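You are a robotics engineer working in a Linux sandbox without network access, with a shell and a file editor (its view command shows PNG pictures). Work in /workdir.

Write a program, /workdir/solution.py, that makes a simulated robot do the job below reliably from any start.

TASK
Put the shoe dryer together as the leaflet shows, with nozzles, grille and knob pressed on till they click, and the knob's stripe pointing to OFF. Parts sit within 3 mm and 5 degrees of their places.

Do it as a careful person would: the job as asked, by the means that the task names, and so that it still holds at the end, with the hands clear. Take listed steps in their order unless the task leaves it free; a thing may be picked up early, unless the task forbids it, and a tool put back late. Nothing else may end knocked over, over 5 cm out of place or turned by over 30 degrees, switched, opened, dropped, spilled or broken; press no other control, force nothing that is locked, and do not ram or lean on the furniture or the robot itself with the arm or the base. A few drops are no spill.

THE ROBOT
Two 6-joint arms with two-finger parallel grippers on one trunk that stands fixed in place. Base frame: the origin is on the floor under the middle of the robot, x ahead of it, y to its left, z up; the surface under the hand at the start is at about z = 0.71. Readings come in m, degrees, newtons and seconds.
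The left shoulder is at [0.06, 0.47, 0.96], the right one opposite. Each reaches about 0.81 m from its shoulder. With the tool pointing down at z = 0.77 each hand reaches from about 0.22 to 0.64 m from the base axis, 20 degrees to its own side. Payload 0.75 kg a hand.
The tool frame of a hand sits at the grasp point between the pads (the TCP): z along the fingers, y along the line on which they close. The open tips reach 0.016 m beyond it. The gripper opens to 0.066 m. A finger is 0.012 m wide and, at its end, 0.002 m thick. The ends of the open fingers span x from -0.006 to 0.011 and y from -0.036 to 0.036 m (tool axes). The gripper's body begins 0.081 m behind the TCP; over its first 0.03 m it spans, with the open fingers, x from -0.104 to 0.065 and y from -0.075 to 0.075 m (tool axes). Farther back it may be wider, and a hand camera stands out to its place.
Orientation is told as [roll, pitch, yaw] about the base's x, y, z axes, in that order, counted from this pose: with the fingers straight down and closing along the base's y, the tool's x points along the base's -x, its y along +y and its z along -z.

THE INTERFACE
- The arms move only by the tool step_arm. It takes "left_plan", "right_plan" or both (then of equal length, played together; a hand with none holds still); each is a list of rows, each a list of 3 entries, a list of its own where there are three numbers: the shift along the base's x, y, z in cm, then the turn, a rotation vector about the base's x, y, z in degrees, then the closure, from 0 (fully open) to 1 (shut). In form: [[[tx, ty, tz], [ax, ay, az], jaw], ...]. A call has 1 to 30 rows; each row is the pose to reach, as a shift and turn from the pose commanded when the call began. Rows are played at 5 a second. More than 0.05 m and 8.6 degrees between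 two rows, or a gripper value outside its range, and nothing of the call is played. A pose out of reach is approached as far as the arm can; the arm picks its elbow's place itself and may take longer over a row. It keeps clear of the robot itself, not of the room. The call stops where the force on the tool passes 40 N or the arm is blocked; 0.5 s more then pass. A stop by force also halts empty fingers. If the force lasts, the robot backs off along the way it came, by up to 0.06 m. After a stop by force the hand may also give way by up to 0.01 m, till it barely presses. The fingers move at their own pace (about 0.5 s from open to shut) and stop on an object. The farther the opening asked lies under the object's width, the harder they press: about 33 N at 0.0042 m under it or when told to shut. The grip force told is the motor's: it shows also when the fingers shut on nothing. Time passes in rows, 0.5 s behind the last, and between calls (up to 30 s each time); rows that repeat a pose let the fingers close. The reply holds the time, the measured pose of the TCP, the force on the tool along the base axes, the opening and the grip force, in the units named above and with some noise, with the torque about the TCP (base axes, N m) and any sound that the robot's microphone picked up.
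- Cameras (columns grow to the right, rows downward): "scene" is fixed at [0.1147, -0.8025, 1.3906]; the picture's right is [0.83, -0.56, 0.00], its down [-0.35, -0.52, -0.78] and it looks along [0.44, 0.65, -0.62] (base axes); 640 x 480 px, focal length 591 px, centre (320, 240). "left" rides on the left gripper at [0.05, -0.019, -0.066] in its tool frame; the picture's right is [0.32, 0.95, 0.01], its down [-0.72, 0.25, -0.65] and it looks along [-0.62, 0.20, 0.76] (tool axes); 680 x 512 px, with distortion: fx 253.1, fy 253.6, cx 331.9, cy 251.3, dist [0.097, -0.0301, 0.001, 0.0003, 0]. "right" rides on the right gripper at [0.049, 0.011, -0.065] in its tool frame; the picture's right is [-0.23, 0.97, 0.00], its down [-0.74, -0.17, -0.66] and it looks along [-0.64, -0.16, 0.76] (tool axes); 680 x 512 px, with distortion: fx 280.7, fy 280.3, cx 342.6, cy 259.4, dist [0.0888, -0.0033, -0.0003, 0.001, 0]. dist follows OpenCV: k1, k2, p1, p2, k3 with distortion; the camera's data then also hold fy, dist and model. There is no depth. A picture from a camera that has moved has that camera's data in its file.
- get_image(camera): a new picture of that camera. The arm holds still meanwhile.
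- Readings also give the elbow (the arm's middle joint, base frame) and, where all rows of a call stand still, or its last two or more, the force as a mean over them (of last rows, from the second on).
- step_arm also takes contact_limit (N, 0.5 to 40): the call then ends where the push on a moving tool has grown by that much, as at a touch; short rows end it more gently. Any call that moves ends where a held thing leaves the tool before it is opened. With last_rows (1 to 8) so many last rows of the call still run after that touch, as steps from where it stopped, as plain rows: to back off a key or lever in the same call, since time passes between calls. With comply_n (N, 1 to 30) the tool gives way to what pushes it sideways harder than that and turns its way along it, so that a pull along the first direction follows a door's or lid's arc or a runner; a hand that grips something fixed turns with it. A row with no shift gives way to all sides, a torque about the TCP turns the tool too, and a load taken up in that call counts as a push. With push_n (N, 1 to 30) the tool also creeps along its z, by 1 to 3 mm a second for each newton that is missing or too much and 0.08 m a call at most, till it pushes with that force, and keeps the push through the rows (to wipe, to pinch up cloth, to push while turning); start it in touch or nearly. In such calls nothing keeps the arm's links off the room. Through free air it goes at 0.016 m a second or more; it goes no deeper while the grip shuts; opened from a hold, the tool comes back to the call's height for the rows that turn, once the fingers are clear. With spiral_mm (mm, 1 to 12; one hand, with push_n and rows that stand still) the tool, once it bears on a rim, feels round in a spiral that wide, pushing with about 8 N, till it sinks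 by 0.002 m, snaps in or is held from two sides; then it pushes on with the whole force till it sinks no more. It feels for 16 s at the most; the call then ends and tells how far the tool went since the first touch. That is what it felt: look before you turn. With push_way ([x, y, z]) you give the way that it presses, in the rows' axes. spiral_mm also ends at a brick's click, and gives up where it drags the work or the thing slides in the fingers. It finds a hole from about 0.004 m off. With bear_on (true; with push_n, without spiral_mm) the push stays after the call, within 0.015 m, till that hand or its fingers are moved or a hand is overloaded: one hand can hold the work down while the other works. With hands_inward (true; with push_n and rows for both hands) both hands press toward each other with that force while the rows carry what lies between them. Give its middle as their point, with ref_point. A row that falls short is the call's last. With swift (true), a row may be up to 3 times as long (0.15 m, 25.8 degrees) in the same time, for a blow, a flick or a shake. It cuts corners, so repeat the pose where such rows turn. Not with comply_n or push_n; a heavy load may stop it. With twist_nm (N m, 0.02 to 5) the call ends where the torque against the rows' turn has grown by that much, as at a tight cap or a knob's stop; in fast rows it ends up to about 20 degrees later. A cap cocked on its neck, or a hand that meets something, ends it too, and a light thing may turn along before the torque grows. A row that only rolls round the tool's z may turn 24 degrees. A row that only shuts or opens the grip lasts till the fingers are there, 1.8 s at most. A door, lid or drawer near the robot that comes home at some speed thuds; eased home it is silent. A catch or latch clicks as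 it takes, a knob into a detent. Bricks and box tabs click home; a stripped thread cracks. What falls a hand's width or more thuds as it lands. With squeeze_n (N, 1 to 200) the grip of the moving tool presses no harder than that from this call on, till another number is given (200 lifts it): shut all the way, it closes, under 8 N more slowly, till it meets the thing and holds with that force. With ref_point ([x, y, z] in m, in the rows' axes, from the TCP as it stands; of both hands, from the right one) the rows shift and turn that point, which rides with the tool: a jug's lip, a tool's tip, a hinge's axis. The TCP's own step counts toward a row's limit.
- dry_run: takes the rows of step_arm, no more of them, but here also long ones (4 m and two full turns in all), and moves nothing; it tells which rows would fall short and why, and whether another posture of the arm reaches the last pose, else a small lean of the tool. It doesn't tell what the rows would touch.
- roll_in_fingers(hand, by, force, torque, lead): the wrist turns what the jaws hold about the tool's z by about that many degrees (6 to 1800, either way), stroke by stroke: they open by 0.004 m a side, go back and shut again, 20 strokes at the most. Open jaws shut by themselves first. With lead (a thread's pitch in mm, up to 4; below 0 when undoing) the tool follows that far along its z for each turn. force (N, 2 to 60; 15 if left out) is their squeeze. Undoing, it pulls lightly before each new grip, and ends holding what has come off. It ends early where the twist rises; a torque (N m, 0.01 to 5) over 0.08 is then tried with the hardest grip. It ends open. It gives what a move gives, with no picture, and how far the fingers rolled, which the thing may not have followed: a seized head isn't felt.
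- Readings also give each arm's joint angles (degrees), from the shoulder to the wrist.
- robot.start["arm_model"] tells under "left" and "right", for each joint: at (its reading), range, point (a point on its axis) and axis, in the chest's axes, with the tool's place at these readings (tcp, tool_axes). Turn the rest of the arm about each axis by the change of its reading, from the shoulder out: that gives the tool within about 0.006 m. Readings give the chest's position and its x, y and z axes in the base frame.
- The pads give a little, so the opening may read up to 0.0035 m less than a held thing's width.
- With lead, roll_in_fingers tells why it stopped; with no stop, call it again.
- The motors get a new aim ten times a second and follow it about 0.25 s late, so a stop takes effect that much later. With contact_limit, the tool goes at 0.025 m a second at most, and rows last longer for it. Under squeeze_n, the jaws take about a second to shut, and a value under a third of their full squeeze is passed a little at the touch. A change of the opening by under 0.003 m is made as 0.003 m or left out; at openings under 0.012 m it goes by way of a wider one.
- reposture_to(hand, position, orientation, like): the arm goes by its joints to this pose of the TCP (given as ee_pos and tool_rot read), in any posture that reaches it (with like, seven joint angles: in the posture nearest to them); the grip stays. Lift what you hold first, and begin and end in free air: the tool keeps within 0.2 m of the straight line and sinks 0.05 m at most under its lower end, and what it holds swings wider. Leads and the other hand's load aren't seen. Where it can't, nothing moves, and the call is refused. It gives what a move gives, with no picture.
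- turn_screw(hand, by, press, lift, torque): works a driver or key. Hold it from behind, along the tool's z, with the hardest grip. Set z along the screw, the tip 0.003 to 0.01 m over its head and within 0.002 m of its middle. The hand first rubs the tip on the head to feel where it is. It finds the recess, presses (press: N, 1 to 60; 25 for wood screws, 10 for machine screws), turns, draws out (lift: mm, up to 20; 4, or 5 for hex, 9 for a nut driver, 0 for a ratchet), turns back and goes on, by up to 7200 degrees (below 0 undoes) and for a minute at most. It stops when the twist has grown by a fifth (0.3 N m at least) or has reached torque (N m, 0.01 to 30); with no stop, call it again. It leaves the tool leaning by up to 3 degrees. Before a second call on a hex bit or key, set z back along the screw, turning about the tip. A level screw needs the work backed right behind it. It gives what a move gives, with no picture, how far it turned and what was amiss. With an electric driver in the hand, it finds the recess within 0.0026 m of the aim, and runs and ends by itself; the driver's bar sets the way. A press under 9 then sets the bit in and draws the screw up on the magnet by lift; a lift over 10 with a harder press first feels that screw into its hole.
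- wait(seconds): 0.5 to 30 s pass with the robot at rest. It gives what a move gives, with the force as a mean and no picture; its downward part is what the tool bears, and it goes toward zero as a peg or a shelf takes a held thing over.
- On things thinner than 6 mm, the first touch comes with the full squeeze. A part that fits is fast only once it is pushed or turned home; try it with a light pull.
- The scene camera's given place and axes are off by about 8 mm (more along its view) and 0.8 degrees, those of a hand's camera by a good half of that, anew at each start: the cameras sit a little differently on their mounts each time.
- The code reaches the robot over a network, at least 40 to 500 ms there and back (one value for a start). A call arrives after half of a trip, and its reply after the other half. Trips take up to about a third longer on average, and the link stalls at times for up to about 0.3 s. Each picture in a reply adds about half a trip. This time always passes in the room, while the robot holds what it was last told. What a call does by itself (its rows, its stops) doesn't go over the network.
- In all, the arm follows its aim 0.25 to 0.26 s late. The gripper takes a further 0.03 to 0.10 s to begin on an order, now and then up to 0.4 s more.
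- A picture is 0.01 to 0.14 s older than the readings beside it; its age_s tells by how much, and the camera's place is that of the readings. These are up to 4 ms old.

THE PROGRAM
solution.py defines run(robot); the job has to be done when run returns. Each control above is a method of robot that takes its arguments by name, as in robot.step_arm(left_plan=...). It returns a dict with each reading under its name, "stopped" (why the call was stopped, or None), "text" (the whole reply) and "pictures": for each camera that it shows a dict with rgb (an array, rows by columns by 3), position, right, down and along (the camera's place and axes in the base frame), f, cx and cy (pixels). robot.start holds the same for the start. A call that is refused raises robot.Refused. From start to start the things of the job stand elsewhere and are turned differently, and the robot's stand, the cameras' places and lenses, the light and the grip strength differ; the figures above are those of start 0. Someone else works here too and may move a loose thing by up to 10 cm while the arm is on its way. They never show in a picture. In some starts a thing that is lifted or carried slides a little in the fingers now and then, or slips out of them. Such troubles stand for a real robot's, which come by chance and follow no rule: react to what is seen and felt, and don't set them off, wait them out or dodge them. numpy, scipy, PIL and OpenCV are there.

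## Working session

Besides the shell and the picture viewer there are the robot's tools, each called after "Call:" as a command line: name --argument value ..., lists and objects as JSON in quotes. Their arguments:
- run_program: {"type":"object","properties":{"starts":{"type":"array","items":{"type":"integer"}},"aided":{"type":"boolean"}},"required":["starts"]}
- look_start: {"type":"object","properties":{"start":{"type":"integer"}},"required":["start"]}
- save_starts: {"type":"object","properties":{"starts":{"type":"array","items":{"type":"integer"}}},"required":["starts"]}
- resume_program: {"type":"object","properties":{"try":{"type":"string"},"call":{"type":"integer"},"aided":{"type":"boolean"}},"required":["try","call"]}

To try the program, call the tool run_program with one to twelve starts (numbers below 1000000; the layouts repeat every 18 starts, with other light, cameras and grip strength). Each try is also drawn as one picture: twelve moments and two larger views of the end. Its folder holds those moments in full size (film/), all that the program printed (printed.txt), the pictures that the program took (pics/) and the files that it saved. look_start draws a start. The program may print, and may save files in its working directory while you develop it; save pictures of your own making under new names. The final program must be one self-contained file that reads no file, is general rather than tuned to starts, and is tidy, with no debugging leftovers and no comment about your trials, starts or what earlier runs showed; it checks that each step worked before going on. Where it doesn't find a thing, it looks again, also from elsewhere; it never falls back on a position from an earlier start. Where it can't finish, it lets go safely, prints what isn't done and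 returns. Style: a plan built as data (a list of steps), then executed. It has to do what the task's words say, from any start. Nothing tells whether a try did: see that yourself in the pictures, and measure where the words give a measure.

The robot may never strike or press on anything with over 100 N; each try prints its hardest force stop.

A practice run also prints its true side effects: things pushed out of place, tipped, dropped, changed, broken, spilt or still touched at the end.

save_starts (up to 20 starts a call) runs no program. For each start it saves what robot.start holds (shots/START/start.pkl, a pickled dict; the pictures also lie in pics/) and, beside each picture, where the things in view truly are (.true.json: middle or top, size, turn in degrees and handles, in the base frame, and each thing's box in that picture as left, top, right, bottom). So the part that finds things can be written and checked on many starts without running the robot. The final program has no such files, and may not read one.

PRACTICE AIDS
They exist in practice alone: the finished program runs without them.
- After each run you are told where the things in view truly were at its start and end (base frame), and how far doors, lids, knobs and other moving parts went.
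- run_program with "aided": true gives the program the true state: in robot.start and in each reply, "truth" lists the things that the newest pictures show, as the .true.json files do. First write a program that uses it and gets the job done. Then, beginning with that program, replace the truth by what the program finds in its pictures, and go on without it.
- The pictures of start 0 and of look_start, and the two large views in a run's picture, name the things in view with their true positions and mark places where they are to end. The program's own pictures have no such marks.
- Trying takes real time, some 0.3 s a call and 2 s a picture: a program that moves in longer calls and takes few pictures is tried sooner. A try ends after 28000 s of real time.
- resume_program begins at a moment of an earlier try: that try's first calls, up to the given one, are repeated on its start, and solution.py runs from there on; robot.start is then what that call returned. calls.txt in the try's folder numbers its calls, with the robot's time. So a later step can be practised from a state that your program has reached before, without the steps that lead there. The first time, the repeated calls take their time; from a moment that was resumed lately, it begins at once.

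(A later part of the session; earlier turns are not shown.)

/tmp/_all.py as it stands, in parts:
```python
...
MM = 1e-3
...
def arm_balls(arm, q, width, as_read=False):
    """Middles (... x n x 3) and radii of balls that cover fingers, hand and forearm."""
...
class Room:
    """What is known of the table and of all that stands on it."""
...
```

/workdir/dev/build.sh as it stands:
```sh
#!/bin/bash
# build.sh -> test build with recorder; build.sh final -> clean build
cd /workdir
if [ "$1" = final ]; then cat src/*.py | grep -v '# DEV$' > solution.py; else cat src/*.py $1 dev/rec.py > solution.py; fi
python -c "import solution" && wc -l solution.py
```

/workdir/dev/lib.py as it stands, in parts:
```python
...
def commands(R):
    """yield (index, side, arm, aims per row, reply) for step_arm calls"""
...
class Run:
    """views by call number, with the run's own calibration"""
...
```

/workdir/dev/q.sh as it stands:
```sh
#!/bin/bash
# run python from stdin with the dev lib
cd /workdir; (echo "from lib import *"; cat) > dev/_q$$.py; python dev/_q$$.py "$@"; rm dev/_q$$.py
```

Call:
run_program --starts '[127,128,129,131,132,133,134,135,136,137,138,139]'

```text
start 127: the program ran to its end; ended at 1531 s after 667 calls; force stops 0; side effects: none; picture: runs/024_start127/film.png
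truly, at the start (base frame, m): shoe dryer middle [0.47, 0.004, 0.746], turned -88.0 degrees; drip cup middle [0.46, 0.356, 0.722], turned -60.0 degrees; air pipe middle [0.534, 0.363, 0.77], turned -117.0 degrees; drip cup middle [0.462, 0.23, 0.722], turned -88.0 degrees; air pipe middle [0.526, 0.208, 0.77], turned 97.0 degrees; drip cup middle [0.491, -0.17, 0.722], turned -173.0 degrees; air pipe middle [0.543, -0.219, 0.77], turned 87.0 degrees; drip cup middle [0.448, -0.243, 0.722], turned 22.0 degrees; air pipe middle [0.58, -0.294, 0.77], turned -121.0 degrees; air filter middle [0.455, 0.415, 0.719], turned 34.0 degrees; scent cartridge middle [0.363, -0.29, 0.732], turned 120.0 degrees; air nozzle middle [0.327, 0.453, 0.723], turned -44.0 degrees; air nozzle middle [0.392, 0.228, 0.736], turned -88.0 degrees; air nozzle middle [0.342, -0.128, 0.723], turned -9.0 degrees; air nozzle middle [0.366, -0.353, 0.731], turned -146.0 degrees; filter grille middle [0.328, 0.225, 0.724], turned -88.0 degrees
truly, at the end (base frame, m): shoe dryer middle [0.47, 0.004, 0.746], turned -88.0 degrees; drip cup middle [0.505, 0.092, 0.769], turned -160.0 degrees; air pipe middle [0.505, 0.093, 0.817], turned -139.0 degrees; drip cup middle [0.509, 0.034, 0.769], turned -160.0 degrees; air pipe middle [0.508, 0.034, 0.817], turned 98.0 degrees; drip cup middle [0.511, -0.084, 0.769], turned -18.0 degrees; air pipe middle [0.509, -0.024, 0.817], turned 78.0 degrees; drip cup middle [0.51, -0.025, 0.769], turned -19.0 degrees; air pipe middle [0.511, -0.083, 0.817], turned -96.0 degrees; air filter middle [0.43, 0.074, 0.769], turned -72.0 degrees; scent cartridge middle [0.432, 0.002, 0.779], turned -88.0 degrees; air nozzle middle [0.506, 0.093, 0.883], turned 74.0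 degrees; air nozzle middle [0.512, -0.083, 0.883], turned -117.0 degrees; air nozzle middle [0.509, -0.024, 0.883], turned 172.0 degrees; air nozzle middle [0.508, 0.035, 0.883], turned -157.0 degrees; filter grille middle [0.43, 0.073, 0.771], turned -99.0 degrees
The shoe dryer is assembled.
cpu 193 s, calls 667

start 128: the program ran to its end; ended at 1639 s after 665 calls; force stops 0; side effects: none; picture: runs/024_start128/film.png
truly, at the start (base frame, m): shoe dryer middle [0.515, -0.08, 0.753], turned -86.0 degrees; drip cup middle [0.468, 0.257, 0.729], turned -69.0 degrees; air pipe middle [0.567, 0.286, 0.776], turned 53.0 degrees; drip cup middle [0.499, 0.147, 0.729], turned -86.0 degrees; air pipe middle [0.582, 0.164, 0.776], turned 134.0 degrees; drip cup middle [0.463, -0.325, 0.729], turned -115.0 degrees; air pipe middle [0.608, -0.299, 0.776], turned -117.0 degrees; drip cup middle [0.337, -0.214, 0.721], turned -80.0 degrees; air pipe middle [0.638, -0.38, 0.776], turned 148.0 degrees; air filter middle [0.4, 0.218, 0.729], turned -166.0 degrees; scent cartridge middle [0.356, -0.37, 0.735], turned -164.0 degrees; air nozzle middle [0.405, 0.294, 0.738], turned -171.0 degrees; air nozzle middle [0.428, 0.142, 0.743], turned -86.0 degrees; air nozzle middle [0.479, -0.225, 0.73], turned -7.0 degrees; air nozzle middle [0.454, -0.419, 0.738], turned 0.0 degrees; filter grille middle [0.362, 0.137, 0.731], turned -86.0 degrees
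truly, at the end (base frame, m): shoe dryer middle [0.515, -0.08, 0.753], turned -86.0 degrees; drip cup middle [0.554, -0.106, 0.775], turned -4.0 degrees; air pipe middle [0.55, -0.049, 0.823], turned -64.0 degrees; drip cup middle [0.546, 0.009, 0.775], turned -161.0 degrees; air pipe middle [0.546, 0.009, 0.823], turned 151.0 degrees; drip cup middle [0.55, -0.049, 0.775], turned 55.0 degrees; air pipe middle [0.554, -0.107, 0.823], turned -107.0 degrees; drip cup middle [0.557, -0.164, 0.775], turned -155.0 degrees; air pipe middle [0.558, -0.164, 0.823], turned 174.0 degrees; air filter middle [0.473, -0.013, 0.776], turned 48.0 degrees; scent cartridge middle [0.477, -0.083, 0.785], turned 93.0 degrees; air nozzle middle [0.55, -0.049, 0.888], turned 125.0 degrees; air nozzle middle [0.546, 0.009, 0.888], turned -5.0 degrees; air nozzle middle [0.558, -0.164, 0.888], turned -95.0 degrees; air nozzle middle [0.554, -0.107, 0.888], turned -165.0 degrees; filter grille middle [0.473, -0.013, 0.778], turned -144.0 degrees
The shoe dryer is assembled.
cpu 194 s, calls 665

start 129: the program ran to its end; ended at 1347 s after 636 calls; force stops 0; side effects: none; picture: runs/024_start129/film.png
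truly, at the start (base frame, m): shoe dryer middle [0.478, -0.035, 0.745], turned -89.0 degrees; drip cup middle [0.426, 0.271, 0.719], turned 23.0 degrees; air pipe middle [0.573, 0.303, 0.769], turned 153.0 degrees; drip cup middle [0.475, 0.188, 0.719], turned -89.0 degrees; air pipe middle [0.554, 0.2, 0.769], turned -129.0 degrees; drip cup middle [0.298, -0.208, 0.716], turned -164.0 degrees; air pipe middle [0.581, -0.265, 0.769], turned 89.0 degrees; drip cup middle [0.507, -0.345, 0.719], turned 64.0 degrees; air pipe middle [0.58, -0.376, 0.769], turned 164.0 degrees; air filter middle [0.332, 0.263, 0.719], turned -153.0 degrees; scent cartridge middle [0.277, -0.348, 0.71], turned 135.0 degrees; air nozzle middle [0.304, 0.334, 0.729], turned -153.0 degrees; air nozzle middle [0.401, 0.187, 0.734], turned -89.0 degrees; air nozzle middle [0.331, -0.293, 0.729], turned -5.0 degrees; air nozzle middle [0.408, -0.348, 0.729], turned -8.0 degrees; filter grille middle [0.334, 0.186, 0.721], turned -89.0 degrees
truly, at the end (base frame, m): shoe dryer middle [0.478, -0.035, 0.745], turned -89.0 degrees; drip cup middle [0.518, -0.004, 0.768], turned 86.0 degrees; air pipe middle [0.517, -0.004, 0.819], turned 98.0 degrees; drip cup middle [0.516, 0.058, 0.768], turned -160.0 degrees; air pipe middle [0.516, 0.058, 0.819], turned -128.0 degrees; drip cup middle [0.518, -0.064, 0.768], turned 78.0 degrees; air pipe middle [0.519, -0.125, 0.819], turned 108.0 degrees; drip cup middle [0.519, -0.125, 0.768], turned 91.0 degrees; air pipe middle [0.518, -0.065, 0.819], turned -166.0 degrees; air filter middle [0.439, 0.038, 0.769], turned 95.0 degrees; scent cartridge middle [0.439, -0.035, 0.779], turned 90.0 degrees; air nozzle middle [0.517, -0.004, 0.887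], turned -171.0 degrees; air nozzle middle [0.516, 0.058, 0.887], turned -26.0 degrees; air nozzle middle [0.519, -0.125, 0.887], turned 135.0 degrees; air nozzle middle [0.518, -0.065, 0.887], turned 177.0 degrees; filter grille middle [0.438, 0.039, 0.771], turned -158.0 degrees
The shoe dryer is assembled.
cpu 193 s, calls 636

start 131: the program ran to its end; ended at 1442 s after 666 calls; force stops 0; side effects: none; picture: runs/024_start131/film.png
truly, at the start (base frame, m): shoe dryer middle [0.497, -0.068, 0.757], turned -94.0 degrees; drip cup middle [0.396, 0.254, 0.733], turned -172.0 degrees; air pipe middle [0.618, 0.237, 0.782], turned -86.0 degrees; drip cup middle [0.514, 0.158, 0.733], turned -94.0 degrees; air pipe middle [0.591, 0.166, 0.782], turned 117.0 degrees; drip cup middle [0.287, -0.349, 0.733], turned 173.0 degrees; air pipe middle [0.545, -0.301, 0.782], turned -10.0 degrees; drip cup middle [0.416, -0.393, 0.733], turned 66.0 degrees; air pipe middle [0.532, -0.375, 0.782], turned -163.0 degrees; air filter middle [0.329, 0.327, 0.729], turned -167.0 degrees; scent cartridge middle [0.295, -0.219, 0.743], turned -101.0 degrees; air nozzle middle [0.431, 0.414, 0.734], turned -157.0 degrees; air nozzle middle [0.438, 0.164, 0.747], turned -94.0 degrees; air nozzle middle [0.443, -0.242, 0.742], turned -168.0 degrees; air nozzle middle [0.358, -0.354, 0.747], turned -96.0 degrees; filter grille middle [0.368, 0.169, 0.735], turned -94.0 degrees
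truly, at the end (base frame, m): shoe dryer middle [0.497, -0.068, 0.757], turned -94.0 degrees; drip cup middle [0.542, 0.018, 0.78], turned 98.0 degrees; air pipe middle [0.541, 0.018, 0.829], turned -135.0 degrees; drip cup middle [0.538, -0.041, 0.78], turned -168.0 degrees; air pipe middle [0.537, -0.041, 0.829], turned 67.0 degrees; drip cup middle [0.529, -0.16, 0.78], turned 84.0 degrees; air pipe middle [0.533, -0.101, 0.829], turned 0.0 degrees; drip cup middle [0.533, -0.101, 0.78], turned -177.0 degrees; air pipe middle [0.528, -0.161, 0.829], turned -144.0 degrees; air filter middle [0.464, 0.006, 0.781], turned -52.0 degrees; scent cartridge middle [0.458, -0.066, 0.791], turned 86.0 degrees; air nozzle middle [0.538, -0.041, 0.897], turned 151.0 degrees; air nozzle middle [0.541, 0.018, 0.897], turned 175.0 degrees; air nozzle middle [0.533, -0.101, 0.897], turned -129.0 degrees; air nozzle middle [0.528, -0.161, 0.897], turned 144.0 degrees; filter grille middle [0.463, 0.007, 0.783], turned -149.0 degrees
The shoe dryer is assembled.
cpu 202 s, calls 666

start 132: the program ran to its end; ended at 1812 s after 725 calls; force stops 0; side effects: none; picture: runs/024_start132/film.png
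truly, at the start (base frame, m): shoe dryer middle [0.459, -0.177, 0.75], turned -96.0 degrees; drip cup middle [0.478, 0.211, 0.724], turned -82.0 degrees; air pipe middle [0.555, 0.14, 0.774], turned 73.0 degrees; drip cup middle [0.48, 0.048, 0.724], turned -96.0 degrees; air pipe middle [0.558, 0.022, 0.774], turned -149.0 degrees; drip cup middle [0.271, -0.287, 0.716], turned -19.0 degrees; air pipe middle [0.508, -0.394, 0.774], turned -174.0 degrees; drip cup middle [0.46, -0.493, 0.724], turned -62.0 degrees; air pipe middle [0.525, -0.504, 0.774], turned 90.0 degrees; air filter middle [0.309, 0.197, 0.72], turned -56.0 degrees; scent cartridge middle [0.238, -0.413, 0.722], turned 7.0 degrees; air nozzle middle [0.344, 0.314, 0.726], turned -165.0 degrees; air nozzle middle [0.411, 0.055, 0.739], turned -96.0 degrees; air nozzle middle [0.392, -0.456, 0.734], turned -176.0 degrees; air nozzle middle [0.306, -0.459, 0.734], turned 157.0 degrees; filter grille middle [0.347, 0.061, 0.726], turned -96.0 degrees
truly, at the end (base frame, m): shoe dryer middle [0.459, -0.177, 0.75], turned -96.0 degrees; drip cup middle [0.501, -0.151, 0.773], turned 162.0 degrees; air pipe middle [0.508, -0.09, 0.824], turned 104.0 degrees; drip cup middle [0.507, -0.089, 0.773], turned 125.0 degrees; air pipe middle [0.501, -0.151, 0.824], turned -116.0 degrees; drip cup middle [0.495, -0.212, 0.773], turned 10.0 degrees; air pipe middle [0.496, -0.212, 0.824], turned -145.0 degrees; drip cup middle [0.489, -0.274, 0.773], turned -150.0 degrees; air pipe middle [0.489, -0.273, 0.824], turned 123.0 degrees; air filter middle [0.426, -0.1, 0.774], turned 23.0 degrees; scent cartridge middle [0.42, -0.173, 0.784], turned 85.0 degrees; air nozzle middle [0.508, -0.09, 0.894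], turned 113.0 degrees; air nozzle middle [0.501, -0.151, 0.894], turned -78.0 degrees; air nozzle middle [0.49, -0.273, 0.894], turned -75.0 degrees; air nozzle middle [0.496, -0.212, 0.894], turned -126.0 degrees; filter grille middle [0.427, -0.099, 0.776], turned -70.0 degrees
truly, parts that move: left desk drawer slides from 0 (shut) to 260 (open) mm: 0 at the start, 0 to 0 on the way, 0 at the end
The shoe dryer is assembled.
cpu 202 s, calls 725

start 133: the program ran to its end; ended at 1650 s after 710 calls; force stops 0; side effects: none; picture: runs/024_start133/film.png
truly, at the start (base frame, m): shoe dryer middle [0.474, -0.06, 0.745], turned -87.0 degrees; drip cup middle [0.287, 0.388, 0.713], turned -64.0 degrees; air pipe middle [0.523, 0.272, 0.768], turned 29.0 degrees; drip cup middle [0.461, 0.166, 0.72], turned -87.0 degrees; air pipe middle [0.548, 0.18, 0.768], turned -166.0 degrees; drip cup middle [0.446, -0.231, 0.72], turned -173.0 degrees; air pipe middle [0.582, -0.269, 0.768], turned 44.0 degrees; drip cup middle [0.509, -0.376, 0.72], turned -80.0 degrees; air pipe middle [0.561, -0.41, 0.768], turned -33.0 degrees; air filter middle [0.407, 0.396, 0.713], turned -76.0 degrees; scent cartridge middle [0.44, -0.349, 0.731], turned 177.0 degrees; air nozzle middle [0.315, 0.235, 0.73], turned 74.0 degrees; air nozzle middle [0.392, 0.163, 0.734], turned -87.0 degrees; air nozzle middle [0.359, -0.267, 0.73], turned -86.0 degrees; air nozzle middle [0.301, -0.277, 0.722], turned 180.0 degrees; filter grille middle [0.329, 0.159, 0.723], turned -87.0 degrees
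truly, at the end (base frame, m): shoe dryer middle [0.474, -0.06, 0.745], turned -87.0 degrees; drip cup middle [0.507, 0.029, 0.767], turned 144.0 degrees; air pipe middle [0.508, 0.029, 0.815], turned -22.0 degrees; drip cup middle [0.513, -0.086, 0.767], turned -140.0 degrees; air pipe middle [0.51, -0.029, 0.815], turned 144.0 degrees; drip cup middle [0.516, -0.144, 0.767], turned -169.0 degrees; air pipe middle [0.513, -0.087, 0.815], turned 66.0 degrees; drip cup middle [0.51, -0.028, 0.767], turned 17.0 degrees; air pipe middle [0.516, -0.145, 0.815], turned -7.0 degrees; air filter middle [0.433, 0.008, 0.768], turned -35.0 degrees; scent cartridge middle [0.436, -0.062, 0.778], turned -87.0 degrees; air nozzle middle [0.51, -0.029, 0.881], turned 108.0 degrees; air nozzle middle [0.508, 0.029, 0.881], turned -33.0 degrees; air nozzle middle [0.513, -0.087, 0.881], turned 157.0 degrees; air nozzle middle [0.516, -0.145, 0.881], turned -89.0 degrees; filter grille middle [0.433, 0.009, 0.77], turned -20.0 degrees
Setback: the grille is no longer where it was
The shoe dryer is assembled.
cpu 198 s, calls 710

start 134: the program ran to its end; ended at 1659 s after 748 calls; force stops 0; side effects: none; picture: runs/024_start134/film.png
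truly, at the start (base frame, m): shoe dryer middle [0.544, -0.097, 0.753], turned -87.0 degrees; drip cup middle [0.529, 0.273, 0.727], turned -69.0 degrees; air pipe middle [0.605, 0.234, 0.778], turned 74.0 degrees; drip cup middle [0.532, 0.131, 0.727], turned -87.0 degrees; air pipe middle [0.626, 0.158, 0.778], turned 11.0 degrees; drip cup middle [0.585, -0.324, 0.727], turned 4.0 degrees; air pipe middle [0.67, -0.329, 0.778], turned 47.0 degrees; drip cup middle [0.558, -0.427, 0.727], turned 180.0 degrees; air pipe middle [0.656, -0.438, 0.778], turned 109.0 degrees; air filter middle [0.428, 0.184, 0.728], turned 17.0 degrees; scent cartridge middle [0.361, -0.377, 0.73], turned -54.0 degrees; air nozzle middle [0.476, 0.344, 0.73], turned -168.0 degrees; air nozzle middle [0.457, 0.127, 0.742], turned -87.0 degrees; air nozzle middle [0.489, -0.363, 0.737], turned 141.0 degrees; air nozzle middle [0.545, -0.246, 0.736], turned 121.0 degrees; filter grille middle [0.388, 0.123, 0.73], turned -87.0 degrees
truly, at the end (base frame, m): shoe dryer middle [0.543, -0.097, 0.753], turned -87.0 degrees; drip cup middle [0.577, -0.003, 0.777], turned -171.0 degrees; air pipe middle [0.588, -0.186, 0.827], turned 8.0 degrees; drip cup middle [0.589, -0.186, 0.777], turned -119.0 degrees; air pipe middle [0.578, -0.003, 0.827], turned 24.0 degrees; drip cup middle [0.584, -0.125, 0.777], turned 84.0 degrees; air pipe middle [0.581, -0.064, 0.827], turned 95.0 degrees; drip cup middle [0.582, -0.064, 0.777], turned 180.0 degrees; air pipe middle [0.585, -0.125, 0.827], turned 143.0 degrees; air filter middle [0.5, -0.025, 0.777], turned 67.0 degrees; scent cartridge middle [0.504, -0.1, 0.788], turned -86.0 degrees; air nozzle middle [0.578, -0.003, 0.896], turned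 136.0 degrees; air nozzle middle [0.588, -0.186, 0.896], turned -128.0 degrees; air nozzle middle [0.585, -0.125, 0.896], turned -138.0 degrees; air nozzle middle [0.581, -0.064, 0.896], turned -174.0 degrees; filter grille middle [0.5, -0.025, 0.779], turned -152.0 degrees
The shoe dryer is assembled.
cpu 189 s, calls 748

start 135: the program ran to its end; ended at 1444 s after 649 calls; force stops 0; side effects: none; picture: runs/024_start135/film.png
truly, at the start (base frame, m): shoe dryer middle [0.47, 0.063, 0.761], turned -84.0 degrees; drip cup middle [0.4, 0.447, 0.735], turned 19.0 degrees; air pipe middle [0.492, 0.4, 0.785], turned -32.0 degrees; drip cup middle [0.446, 0.29, 0.735], turned -84.0 degrees; air pipe middle [0.51, 0.315, 0.785], turned -80.0 degrees; drip cup middle [0.477, -0.15, 0.735], turned 117.0 degrees; air pipe middle [0.565, -0.125, 0.785], turned 30.0 degrees; drip cup middle [0.534, -0.229, 0.735], turned 65.0 degrees; air pipe middle [0.594, -0.212, 0.785], turned 155.0 degrees; air filter middle [0.315, 0.339, 0.736], turned 156.0 degrees; scent cartridge middle [0.387, -0.263, 0.746], turned -102.0 degrees; air nozzle middle [0.262, 0.451, 0.74], turned 129.0 degrees; air nozzle middle [0.377, 0.283, 0.75], turned -84.0 degrees; air nozzle middle [0.387, -0.13, 0.745], turned 103.0 degrees; air nozzle middle [0.44, -0.236, 0.75], turned 57.0 degrees; filter grille middle [0.314, 0.277, 0.738], turned -84.0 degrees
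truly, at the end (base frame, m): shoe dryer middle [0.47, 0.063, 0.761], turned -85.0 degrees; drip cup middle [0.5, 0.157, 0.785], turned -40.0 degrees; air pipe middle [0.5, 0.157, 0.834], turned -47.0 degrees; drip cup middle [0.506, 0.096, 0.785], turned -106.0 degrees; air pipe middle [0.506, 0.097, 0.834], turned -108.0 degrees; drip cup middle [0.517, -0.023, 0.785], turned -161.0 degrees; air pipe middle [0.511, 0.036, 0.834], turned 7.0 degrees; drip cup middle [0.512, 0.037, 0.785], turned 48.0 degrees; air pipe middle [0.517, -0.024, 0.834], turned 146.0 degrees; air filter middle [0.424, 0.132, 0.785], turned 167.0 degrees; scent cartridge middle [0.431, 0.06, 0.795], turned -84.0 degrees; air nozzle middle [0.506, 0.097, 0.902], turned 180.0 degrees; air nozzle middle [0.5, 0.157, 0.902], turned -29.0 degrees; air nozzle middle [0.511, 0.036, 0.902], turned -151.0 degrees; air nozzle middle [0.517, -0.024, 0.902], turned 0.0 degrees; filter grille middle [0.424, 0.132, 0.787], turned -111.0 degrees
The shoe dryer is assembled.
cpu 197 s, calls 649

start 136: the program ran to its end; ended at 1404 s after 652 calls; force stops 0; side effects: none; picture: runs/024_start136/film.png
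truly, at the start (base frame, m): shoe dryer middle [0.435, -0.114, 0.748], turned -93.0 degrees; drip cup middle [0.35, 0.264, 0.723], turned 159.0 degrees; air pipe middle [0.522, 0.195, 0.772], turned -140.0 degrees; drip cup middle [0.447, 0.11, 0.723], turned -93.0 degrees; air pipe middle [0.527, 0.124, 0.772], turned 134.0 degrees; drip cup middle [0.371, -0.382, 0.723], turned 41.0 degrees; air pipe middle [0.559, -0.323, 0.772], turned -45.0 degrees; drip cup middle [0.446, -0.45, 0.723], turned 77.0 degrees; air pipe middle [0.53, -0.428, 0.772], turned 11.0 degrees; air filter middle [0.481, 0.247, 0.723], turned 19.0 degrees; scent cartridge middle [0.39, -0.267, 0.733], turned 126.0 degrees; air nozzle middle [0.424, 0.319, 0.724], turned -180.0 degrees; air nozzle middle [0.568, 0.093, 0.732], turned -104.0 degrees; air nozzle middle [0.226, -0.265, 0.724], turned 29.0 degrees; air nozzle middle [0.228, -0.437, 0.724], turned 91.0 degrees; filter grille middle [0.304, 0.117, 0.725], turned -93.0 degrees
truly, at the end (base frame, m): shoe dryer middle [0.435, -0.114, 0.748], turned -93.0 degrees; drip cup middle [0.476, -0.085, 0.771], turned 118.0 degrees; air pipe middle [0.476, -0.086, 0.821], turned -66.0 degrees; drip cup middle [0.479, -0.026, 0.771], turned 179.0 degrees; air pipe middle [0.479, -0.025, 0.821], turned 87.0 degrees; drip cup middle [0.47, -0.206, 0.771], turned 65.0 degrees; air pipe middle [0.472, -0.146, 0.821], turned -28.0 degrees; drip cup middle [0.472, -0.147, 0.771], turned 56.0 degrees; air pipe middle [0.47, -0.206, 0.821], turned 37.0 degrees; air filter middle [0.4, -0.039, 0.771], turned 69.0 degrees; scent cartridge middle [0.396, -0.112, 0.782], turned -92.0 degrees; air nozzle middle [0.476, -0.086, 0.889], turned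 -177.0 degrees; air nozzle middle [0.479, -0.025, 0.889], turned 62.0 degrees; air nozzle middle [0.47, -0.206, 0.889], turned -75.0 degrees; air nozzle middle [0.472, -0.147, 0.889], turned -85.0 degrees; filter grille middle [0.4, -0.039, 0.773], turned -153.0 degrees
The shoe dryer is assembled.
cpu 216 s, calls 652

start 137: the program ran to its end; ended at 1407 s after 699 calls; force stops 0; side effects: none; picture: runs/024_start137/film.png
truly, at the start (base frame, m): shoe dryer middle [0.426, -0.169, 0.761], turned -93.0 degrees; drip cup middle [0.448, 0.163, 0.736], turned -37.0 degrees; air pipe middle [0.516, 0.183, 0.786], turned -32.0 degrees; drip cup middle [0.44, 0.056, 0.736], turned -93.0 degrees; air pipe middle [0.519, 0.04, 0.786], turned 84.0 degrees; drip cup middle [0.284, -0.34, 0.736], turned 69.0 degrees; air pipe middle [0.48, -0.432, 0.786], turned 69.0 degrees; drip cup middle [0.419, -0.516, 0.736], turned -116.0 degrees; air pipe middle [0.496, -0.541, 0.786], turned 34.0 degrees; air filter middle [0.369, 0.198, 0.737], turned -68.0 degrees; scent cartridge middle [0.396, -0.308, 0.739], turned -180.0 degrees; air nozzle middle [0.291, 0.353, 0.738], turned -97.0 degrees; air nozzle middle [0.364, 0.061, 0.751], turned -93.0 degrees; air nozzle middle [0.425, -0.409, 0.746], turned -58.0 degrees; air nozzle middle [0.321, -0.41, 0.746], turned 29.0 degrees; filter grille middle [0.294, 0.065, 0.739], turned -93.0 degrees
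truly, at the end (base frame, m): shoe dryer middle [0.426, -0.168, 0.761], turned -93.0 degrees; drip cup middle [0.471, -0.079, 0.785], turned -121.0 degrees; air pipe middle [0.471, -0.079, 0.835], turned -95.0 degrees; drip cup middle [0.461, -0.263, 0.785], turned 156.0 degrees; air pipe middle [0.467, -0.14, 0.835], turned 17.0 degrees; drip cup middle [0.464, -0.201, 0.785], turned 79.0 degrees; air pipe middle [0.464, -0.201, 0.835], turned 98.0 degrees; drip cup middle [0.467, -0.141, 0.785], turned -6.0 degrees; air pipe middle [0.46, -0.262, 0.835], turned 66.0 degrees; air filter middle [0.39, -0.093, 0.786], turned -162.0 degrees; scent cartridge middle [0.386, -0.167, 0.796], turned -93.0 degrees; air nozzle middle [0.471, -0.079, 0.904], turned -150.0 degrees; air nozzle middle [0.461, -0.262, 0.905], turned -123.0 degrees; air nozzle middle [0.467, -0.14, 0.905], turned 146.0 degrees; air nozzle middle [0.464, -0.201, 0.904], turned 139.0 degrees; filter grille middle [0.391, -0.092, 0.788], turned -11.0 degrees
Setback: the grille is no longer where it was
The shoe dryer is assembled.
cpu 198 s, calls 699

start 138: the program ran to its end; ended at 1381 s after 644 calls; force stops 0; side effects: none; picture: runs/024_start138/film.png
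truly, at the start (base frame, m): shoe dryer middle [0.478, 0.05, 0.752], turned -87.0 degrees; drip cup middle [0.467, 0.348, 0.727], turned 87.0 degrees; air pipe middle [0.548, 0.374, 0.777], turned 107.0 degrees; drip cup middle [0.467, 0.273, 0.727], turned -87.0 degrees; air pipe middle [0.538, 0.278, 0.777], turned 138.0 degrees; drip cup middle [0.37, -0.22, 0.727], turned -72.0 degrees; air pipe middle [0.543, -0.15, 0.777], turned -118.0 degrees; drip cup middle [0.494, -0.298, 0.727], turned 173.0 degrees; air pipe middle [0.596, -0.245, 0.777], turned 91.0 degrees; air filter middle [0.327, 0.443, 0.728], turned 84.0 degrees; scent cartridge middle [0.313, -0.254, 0.73], turned -83.0 degrees; air nozzle middle [0.361, 0.419, 0.737], turned -124.0 degrees; air nozzle middle [0.395, 0.27, 0.742], turned -87.0 degrees; air nozzle middle [0.311, -0.086, 0.729], turned -47.0 degrees; air nozzle middle [0.48, -0.139, 0.737], turned -145.0 degrees; filter grille middle [0.329, 0.266, 0.73], turned -87.0 degrees
truly, at the end (base frame, m): shoe dryer middle [0.477, 0.05, 0.752], turned -87.0 degrees; drip cup middle [0.51, 0.142, 0.775], turned -36.0 degrees; air pipe middle [0.51, 0.142, 0.824], turned 86.0 degrees; drip cup middle [0.513, 0.083, 0.775], turned 168.0 degrees; air pipe middle [0.514, 0.082, 0.824], turned 116.0 degrees; drip cup middle [0.521, -0.037, 0.775], turned -140.0 degrees; air pipe middle [0.517, 0.022, 0.824], turned -137.0 degrees; drip cup middle [0.518, 0.023, 0.775], turned 160.0 degrees; air pipe middle [0.52, -0.037, 0.824], turned 99.0 degrees; air filter middle [0.434, 0.12, 0.776], turned 45.0 degrees; scent cartridge middle [0.439, 0.048, 0.786], turned 93.0 degrees; air nozzle middle [0.517, 0.022, 0.892], turned 176.0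 degrees; air nozzle middle [0.511, 0.142, 0.892], turned -25.0 degrees; air nozzle middle [0.514, 0.082, 0.892], turned -157.0 degrees; air nozzle middle [0.52, -0.037, 0.892], turned -96.0 degrees; filter grille middle [0.434, 0.12, 0.778], turned -111.0 degrees
The shoe dryer is assembled.
cpu 185 s, calls 644

start 139: the program ran to its end; ended at 1293 s after 633 calls; force stops 0; side effects: none; picture: runs/024_start139/film.png
truly, at the start (base frame, m): shoe dryer middle [0.484, -0.053, 0.745], turned -85.0 degrees; drip cup middle [0.374, 0.367, 0.711], turned 17.0 degrees; air pipe middle [0.518, 0.276, 0.77], turned -85.0 degrees; drip cup middle [0.464, 0.173, 0.719], turned -85.0 degrees; air pipe middle [0.552, 0.187, 0.77], turned -131.0 degrees; drip cup middle [0.5, -0.299, 0.719], turned 165.0 degrees; air pipe middle [0.57, -0.308, 0.77], turned 28.0 degrees; drip cup middle [0.439, -0.381, 0.719], turned 0.0 degrees; air pipe middle [0.601, -0.381, 0.77], turned 84.0 degrees; air filter middle [0.32, 0.233, 0.719], turned 15.0 degrees; scent cartridge middle [0.511, -0.208, 0.722], turned 175.0 degrees; air nozzle middle [0.414, 0.248, 0.729], turned 150.0 degrees; air nozzle middle [0.395, 0.168, 0.734], turned -85.0 degrees; air nozzle middle [0.284, -0.379, 0.721], turned 46.0 degrees; air nozzle middle [0.383, -0.39, 0.729], turned -53.0 degrees; filter grille middle [0.332, 0.163, 0.721], turned -85.0 degrees
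truly, at the end (base frame, m): shoe dryer middle [0.484, -0.053, 0.745], turned -85.0 degrees; drip cup middle [0.522, -0.021, 0.769], turned 60.0 degrees; air pipe middle [0.522, -0.019, 0.82], turned -58.0 degrees; drip cup middle [0.518, 0.042, 0.769], turned -155.0 degrees; air pipe middle [0.517, 0.042, 0.82], turned -138.0 degrees; drip cup middle [0.526, -0.081, 0.769], turned -85.0 degrees; air pipe middle [0.531, -0.142, 0.82], turned 36.0 degrees; drip cup middle [0.532, -0.143, 0.769], turned 89.0 degrees; air pipe middle [0.526, -0.081, 0.82], turned 110.0 degrees; air filter middle [0.439, 0.018, 0.77], turned 103.0 degrees; scent cartridge middle [0.445, -0.057, 0.78], turned 94.0 degrees; air nozzle middle [0.522, -0.019, 0.889], turned 133.0 degrees; air nozzle middle [0.517, 0.042, 0.889], turned -25.0 degrees; air nozzle middle [0.532, -0.142, 0.889], turned 10.0 degrees; air nozzle middle [0.526, -0.081, 0.89], turned -175.0 degrees; filter grille middle [0.438, 0.018, 0.772], turned -161.0 degrees
The shoe dryer is assembled.
cpu 189 s, calls 633
```

```bash
cd /workdir; (cd dev && python t_knob.py 024) & bash dev/q.sh <<'E'
for run in('023_start118','024_start132','024_start136'):
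    r=Run(run);table=Room(r.base).table;low=[]
    for i,h,a,aims,rep in commands(r.R):
        arm=r.arms[h];m,rad=arm_balls(arm,np.vstack([aims,a.q]),a.width)
        z=m[...,2]-rad-table;low.append((z[:,26:].min()/MM,z[-1,:26].min()/MM,i))
    low=np.array(low);print(run,'hand/forearm lowest',low[:,0].min().round(1),'fingers lowest',low[:,1].min().round(1),{str(x[2].get('heard')) for x in r.R if isinstance(x[2],dict)})
E
wait
```

```text
023_start118 hand/forearm lowest 28.4 fingers lowest 2.7 {'snap', 'None'}
024_start132 hand/forearm lowest 20.6 fingers lowest 4.2 {'snap', 'None'}
024_start136 hand/forearm lowest 28.8 fingers lowest 3.0 {'snap', 'None'}
024_start127 snaps 6  [ 0.18 -0.03  0.05] 0 [] 1
024_start128 snaps 6  [ 0.69 -0.23  0.23] 0 [] 0
024_start129 snaps 6  [0.44 0.02 0.42] 0.56 [] 0
024_start131 snaps 6  [ 0.25 -0.25  1.00] 0 [] 0
024_start132 snaps 6  [0.43 0.48 1.42] 0.63 [] 0
024_start133 snaps 6  [0.17 0.71 1.42] 0.73 [] 0
024_start134 snaps 6  [0.12 0.64 0.52] 0.66 [] 0
024_start135 snaps 6  [0.40 0.60 1.01] 0.59 [] 0
024_start136 snaps 6  [0.07 0.21 1.01] 0.70 [] 0
024_start137 snaps 6  [0.34 1.12 0.21] 0.65 [] 0
024_start138 snaps 6  [0.03 0.00 0.12] 0.71 [] 0
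024_start139 snaps 6  [ 0.08 -0.05  0.43] 0 [] 1
```

View /tmp/a.png

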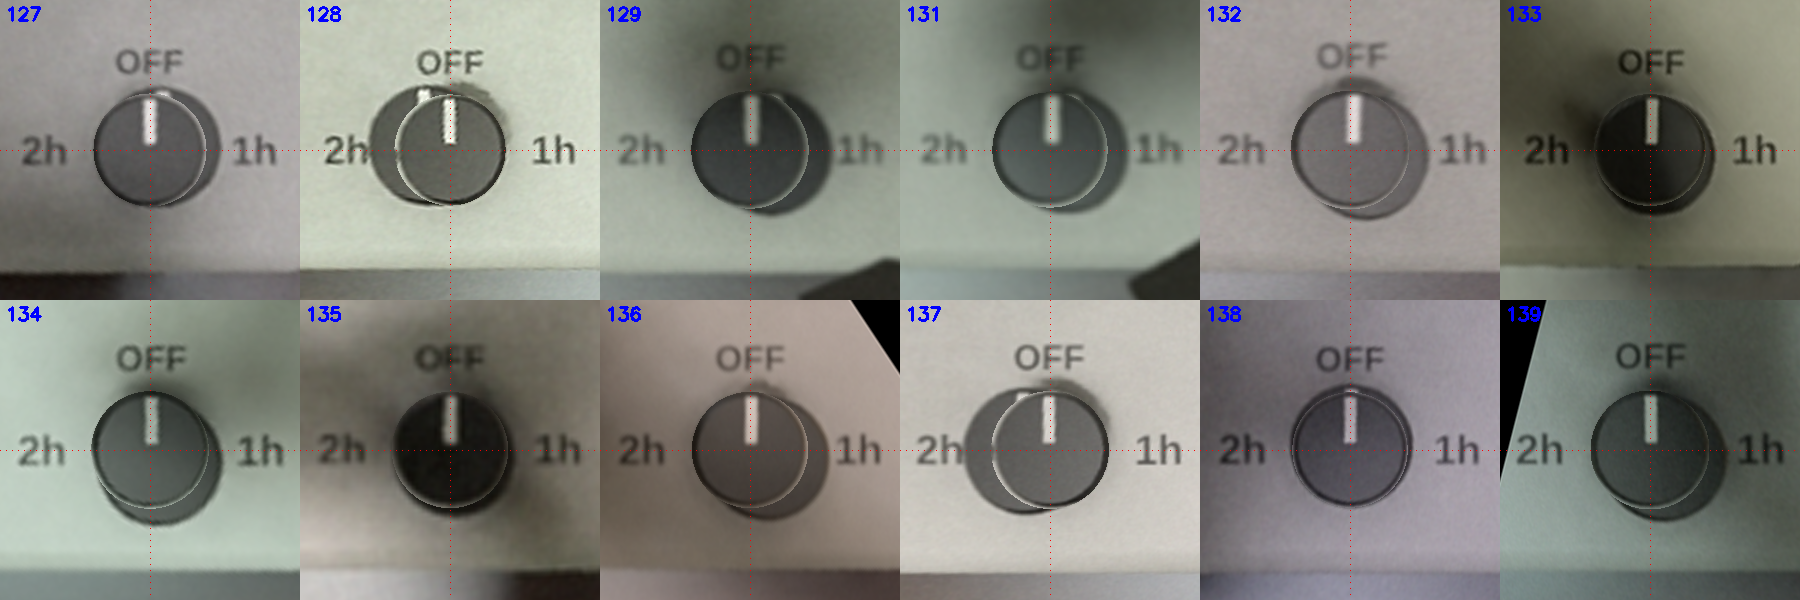

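```bash
cd /workdir && for n in 127 139; do grep -B5 -A6 "slack 1.2\|slack 4.4" runs/024_start$n/log.txt | cut -c1-90; echo; done; bash dev/build.sh final; python dev/lint.py; grep -n "trace(\|keep(\|DEV\|open(\|truth" solution.py; awk 'length>120' solution.py | wc -l
```

```text
499 settle [3.20 0.44 1.05] [ 0.13 -0.15 -0.42 -0.03 -0.21 -0.07]
500 settle [ 1.87 -0.46 -0.99] [-0.10  0.29 -0.38 -0.05 -0.03 -0.07]
501 settle [ 3.01 -0.68  0.55] [-0.12 -0.02 -0.38 -0.08 -0.12  0.03]
502 settle [ 3.23 -0.16  0.78] [-0.07  0.03 -0.39 -0.02  0.08  0.10]
504 seen [-0.06  0.11 -0.06] 0.18 0.62 112
504 slack 4.40
505 settle [ 1.46 -0.43 -0.27] [ 0.17 -0.10 -0.23  0.23 -0.48 -0.05]
506 settle [ 0.66  0.92 -0.42] [ 0.02  0.10 -0.34 -0.66 -0.19  0.45]
507 seen [0.04 0.18 0.01] 0.20 0.65 111
508 closed 34.40 35.97
510 inhand [-0.14 -0.00 10.54] 0.67 0.69 0.73 [-0.45  0.20  0.21] 0.13 34.40 
513 dryer 0.71 0.70 103

514 settle [2.60 2.02 0.13] [-0.10  0.04 -0.42 -0.15  0.07  0.22]
515 settle [2.82 2.22 0.12] [-0.12  0.01 -0.41 -0.22  0.01 -0.02]
516 settle [2.60 2.21 0.03] [-0.07  0.05 -0.43 -0.17  0.04 -0.08]
517 settle [2.49 2.15 0.02] [-0.13 -0.00 -0.39 -0.13 -0.04 -0.19]
519 seen [ 0.33 -0.39 -0.08] 0.17 0.56 142
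519 slack 4.40
520 settle [2.35 1.17 0.26] [-0.06 -0.03 -0.12 -0.63 -0.06  0.47]
521 settle [0.91 1.36 0.05] [ 0.04 -0.01 -0.19 -0.00  0.00  0.01]
522 settle [0.84 1.24 0.05] [ 0.06 -0.02 -0.12 -0.12 -0.04  0.06]
523 settle [1.37 1.45 0.14] [ 0.01 -0.06 -0.13 -0.23 -0.08  0.08]
524 settle [1.36 1.44 0.15] [ 0.02 -0.03 -0.16 -0.19 -0.04 -0.03]
525 seen [-0.10 -0.11 -0.05] 0.46 0.53 134

2088 solution.py
unused local dryer_guesses layer
undefined set()
0
```

```bash
cd /workdir && cp solution.py dev/solution_final_025.py && md5sum solution.py
```

```text
63b812a2e43922ea38fbb5595ba39be0  solution.py
```

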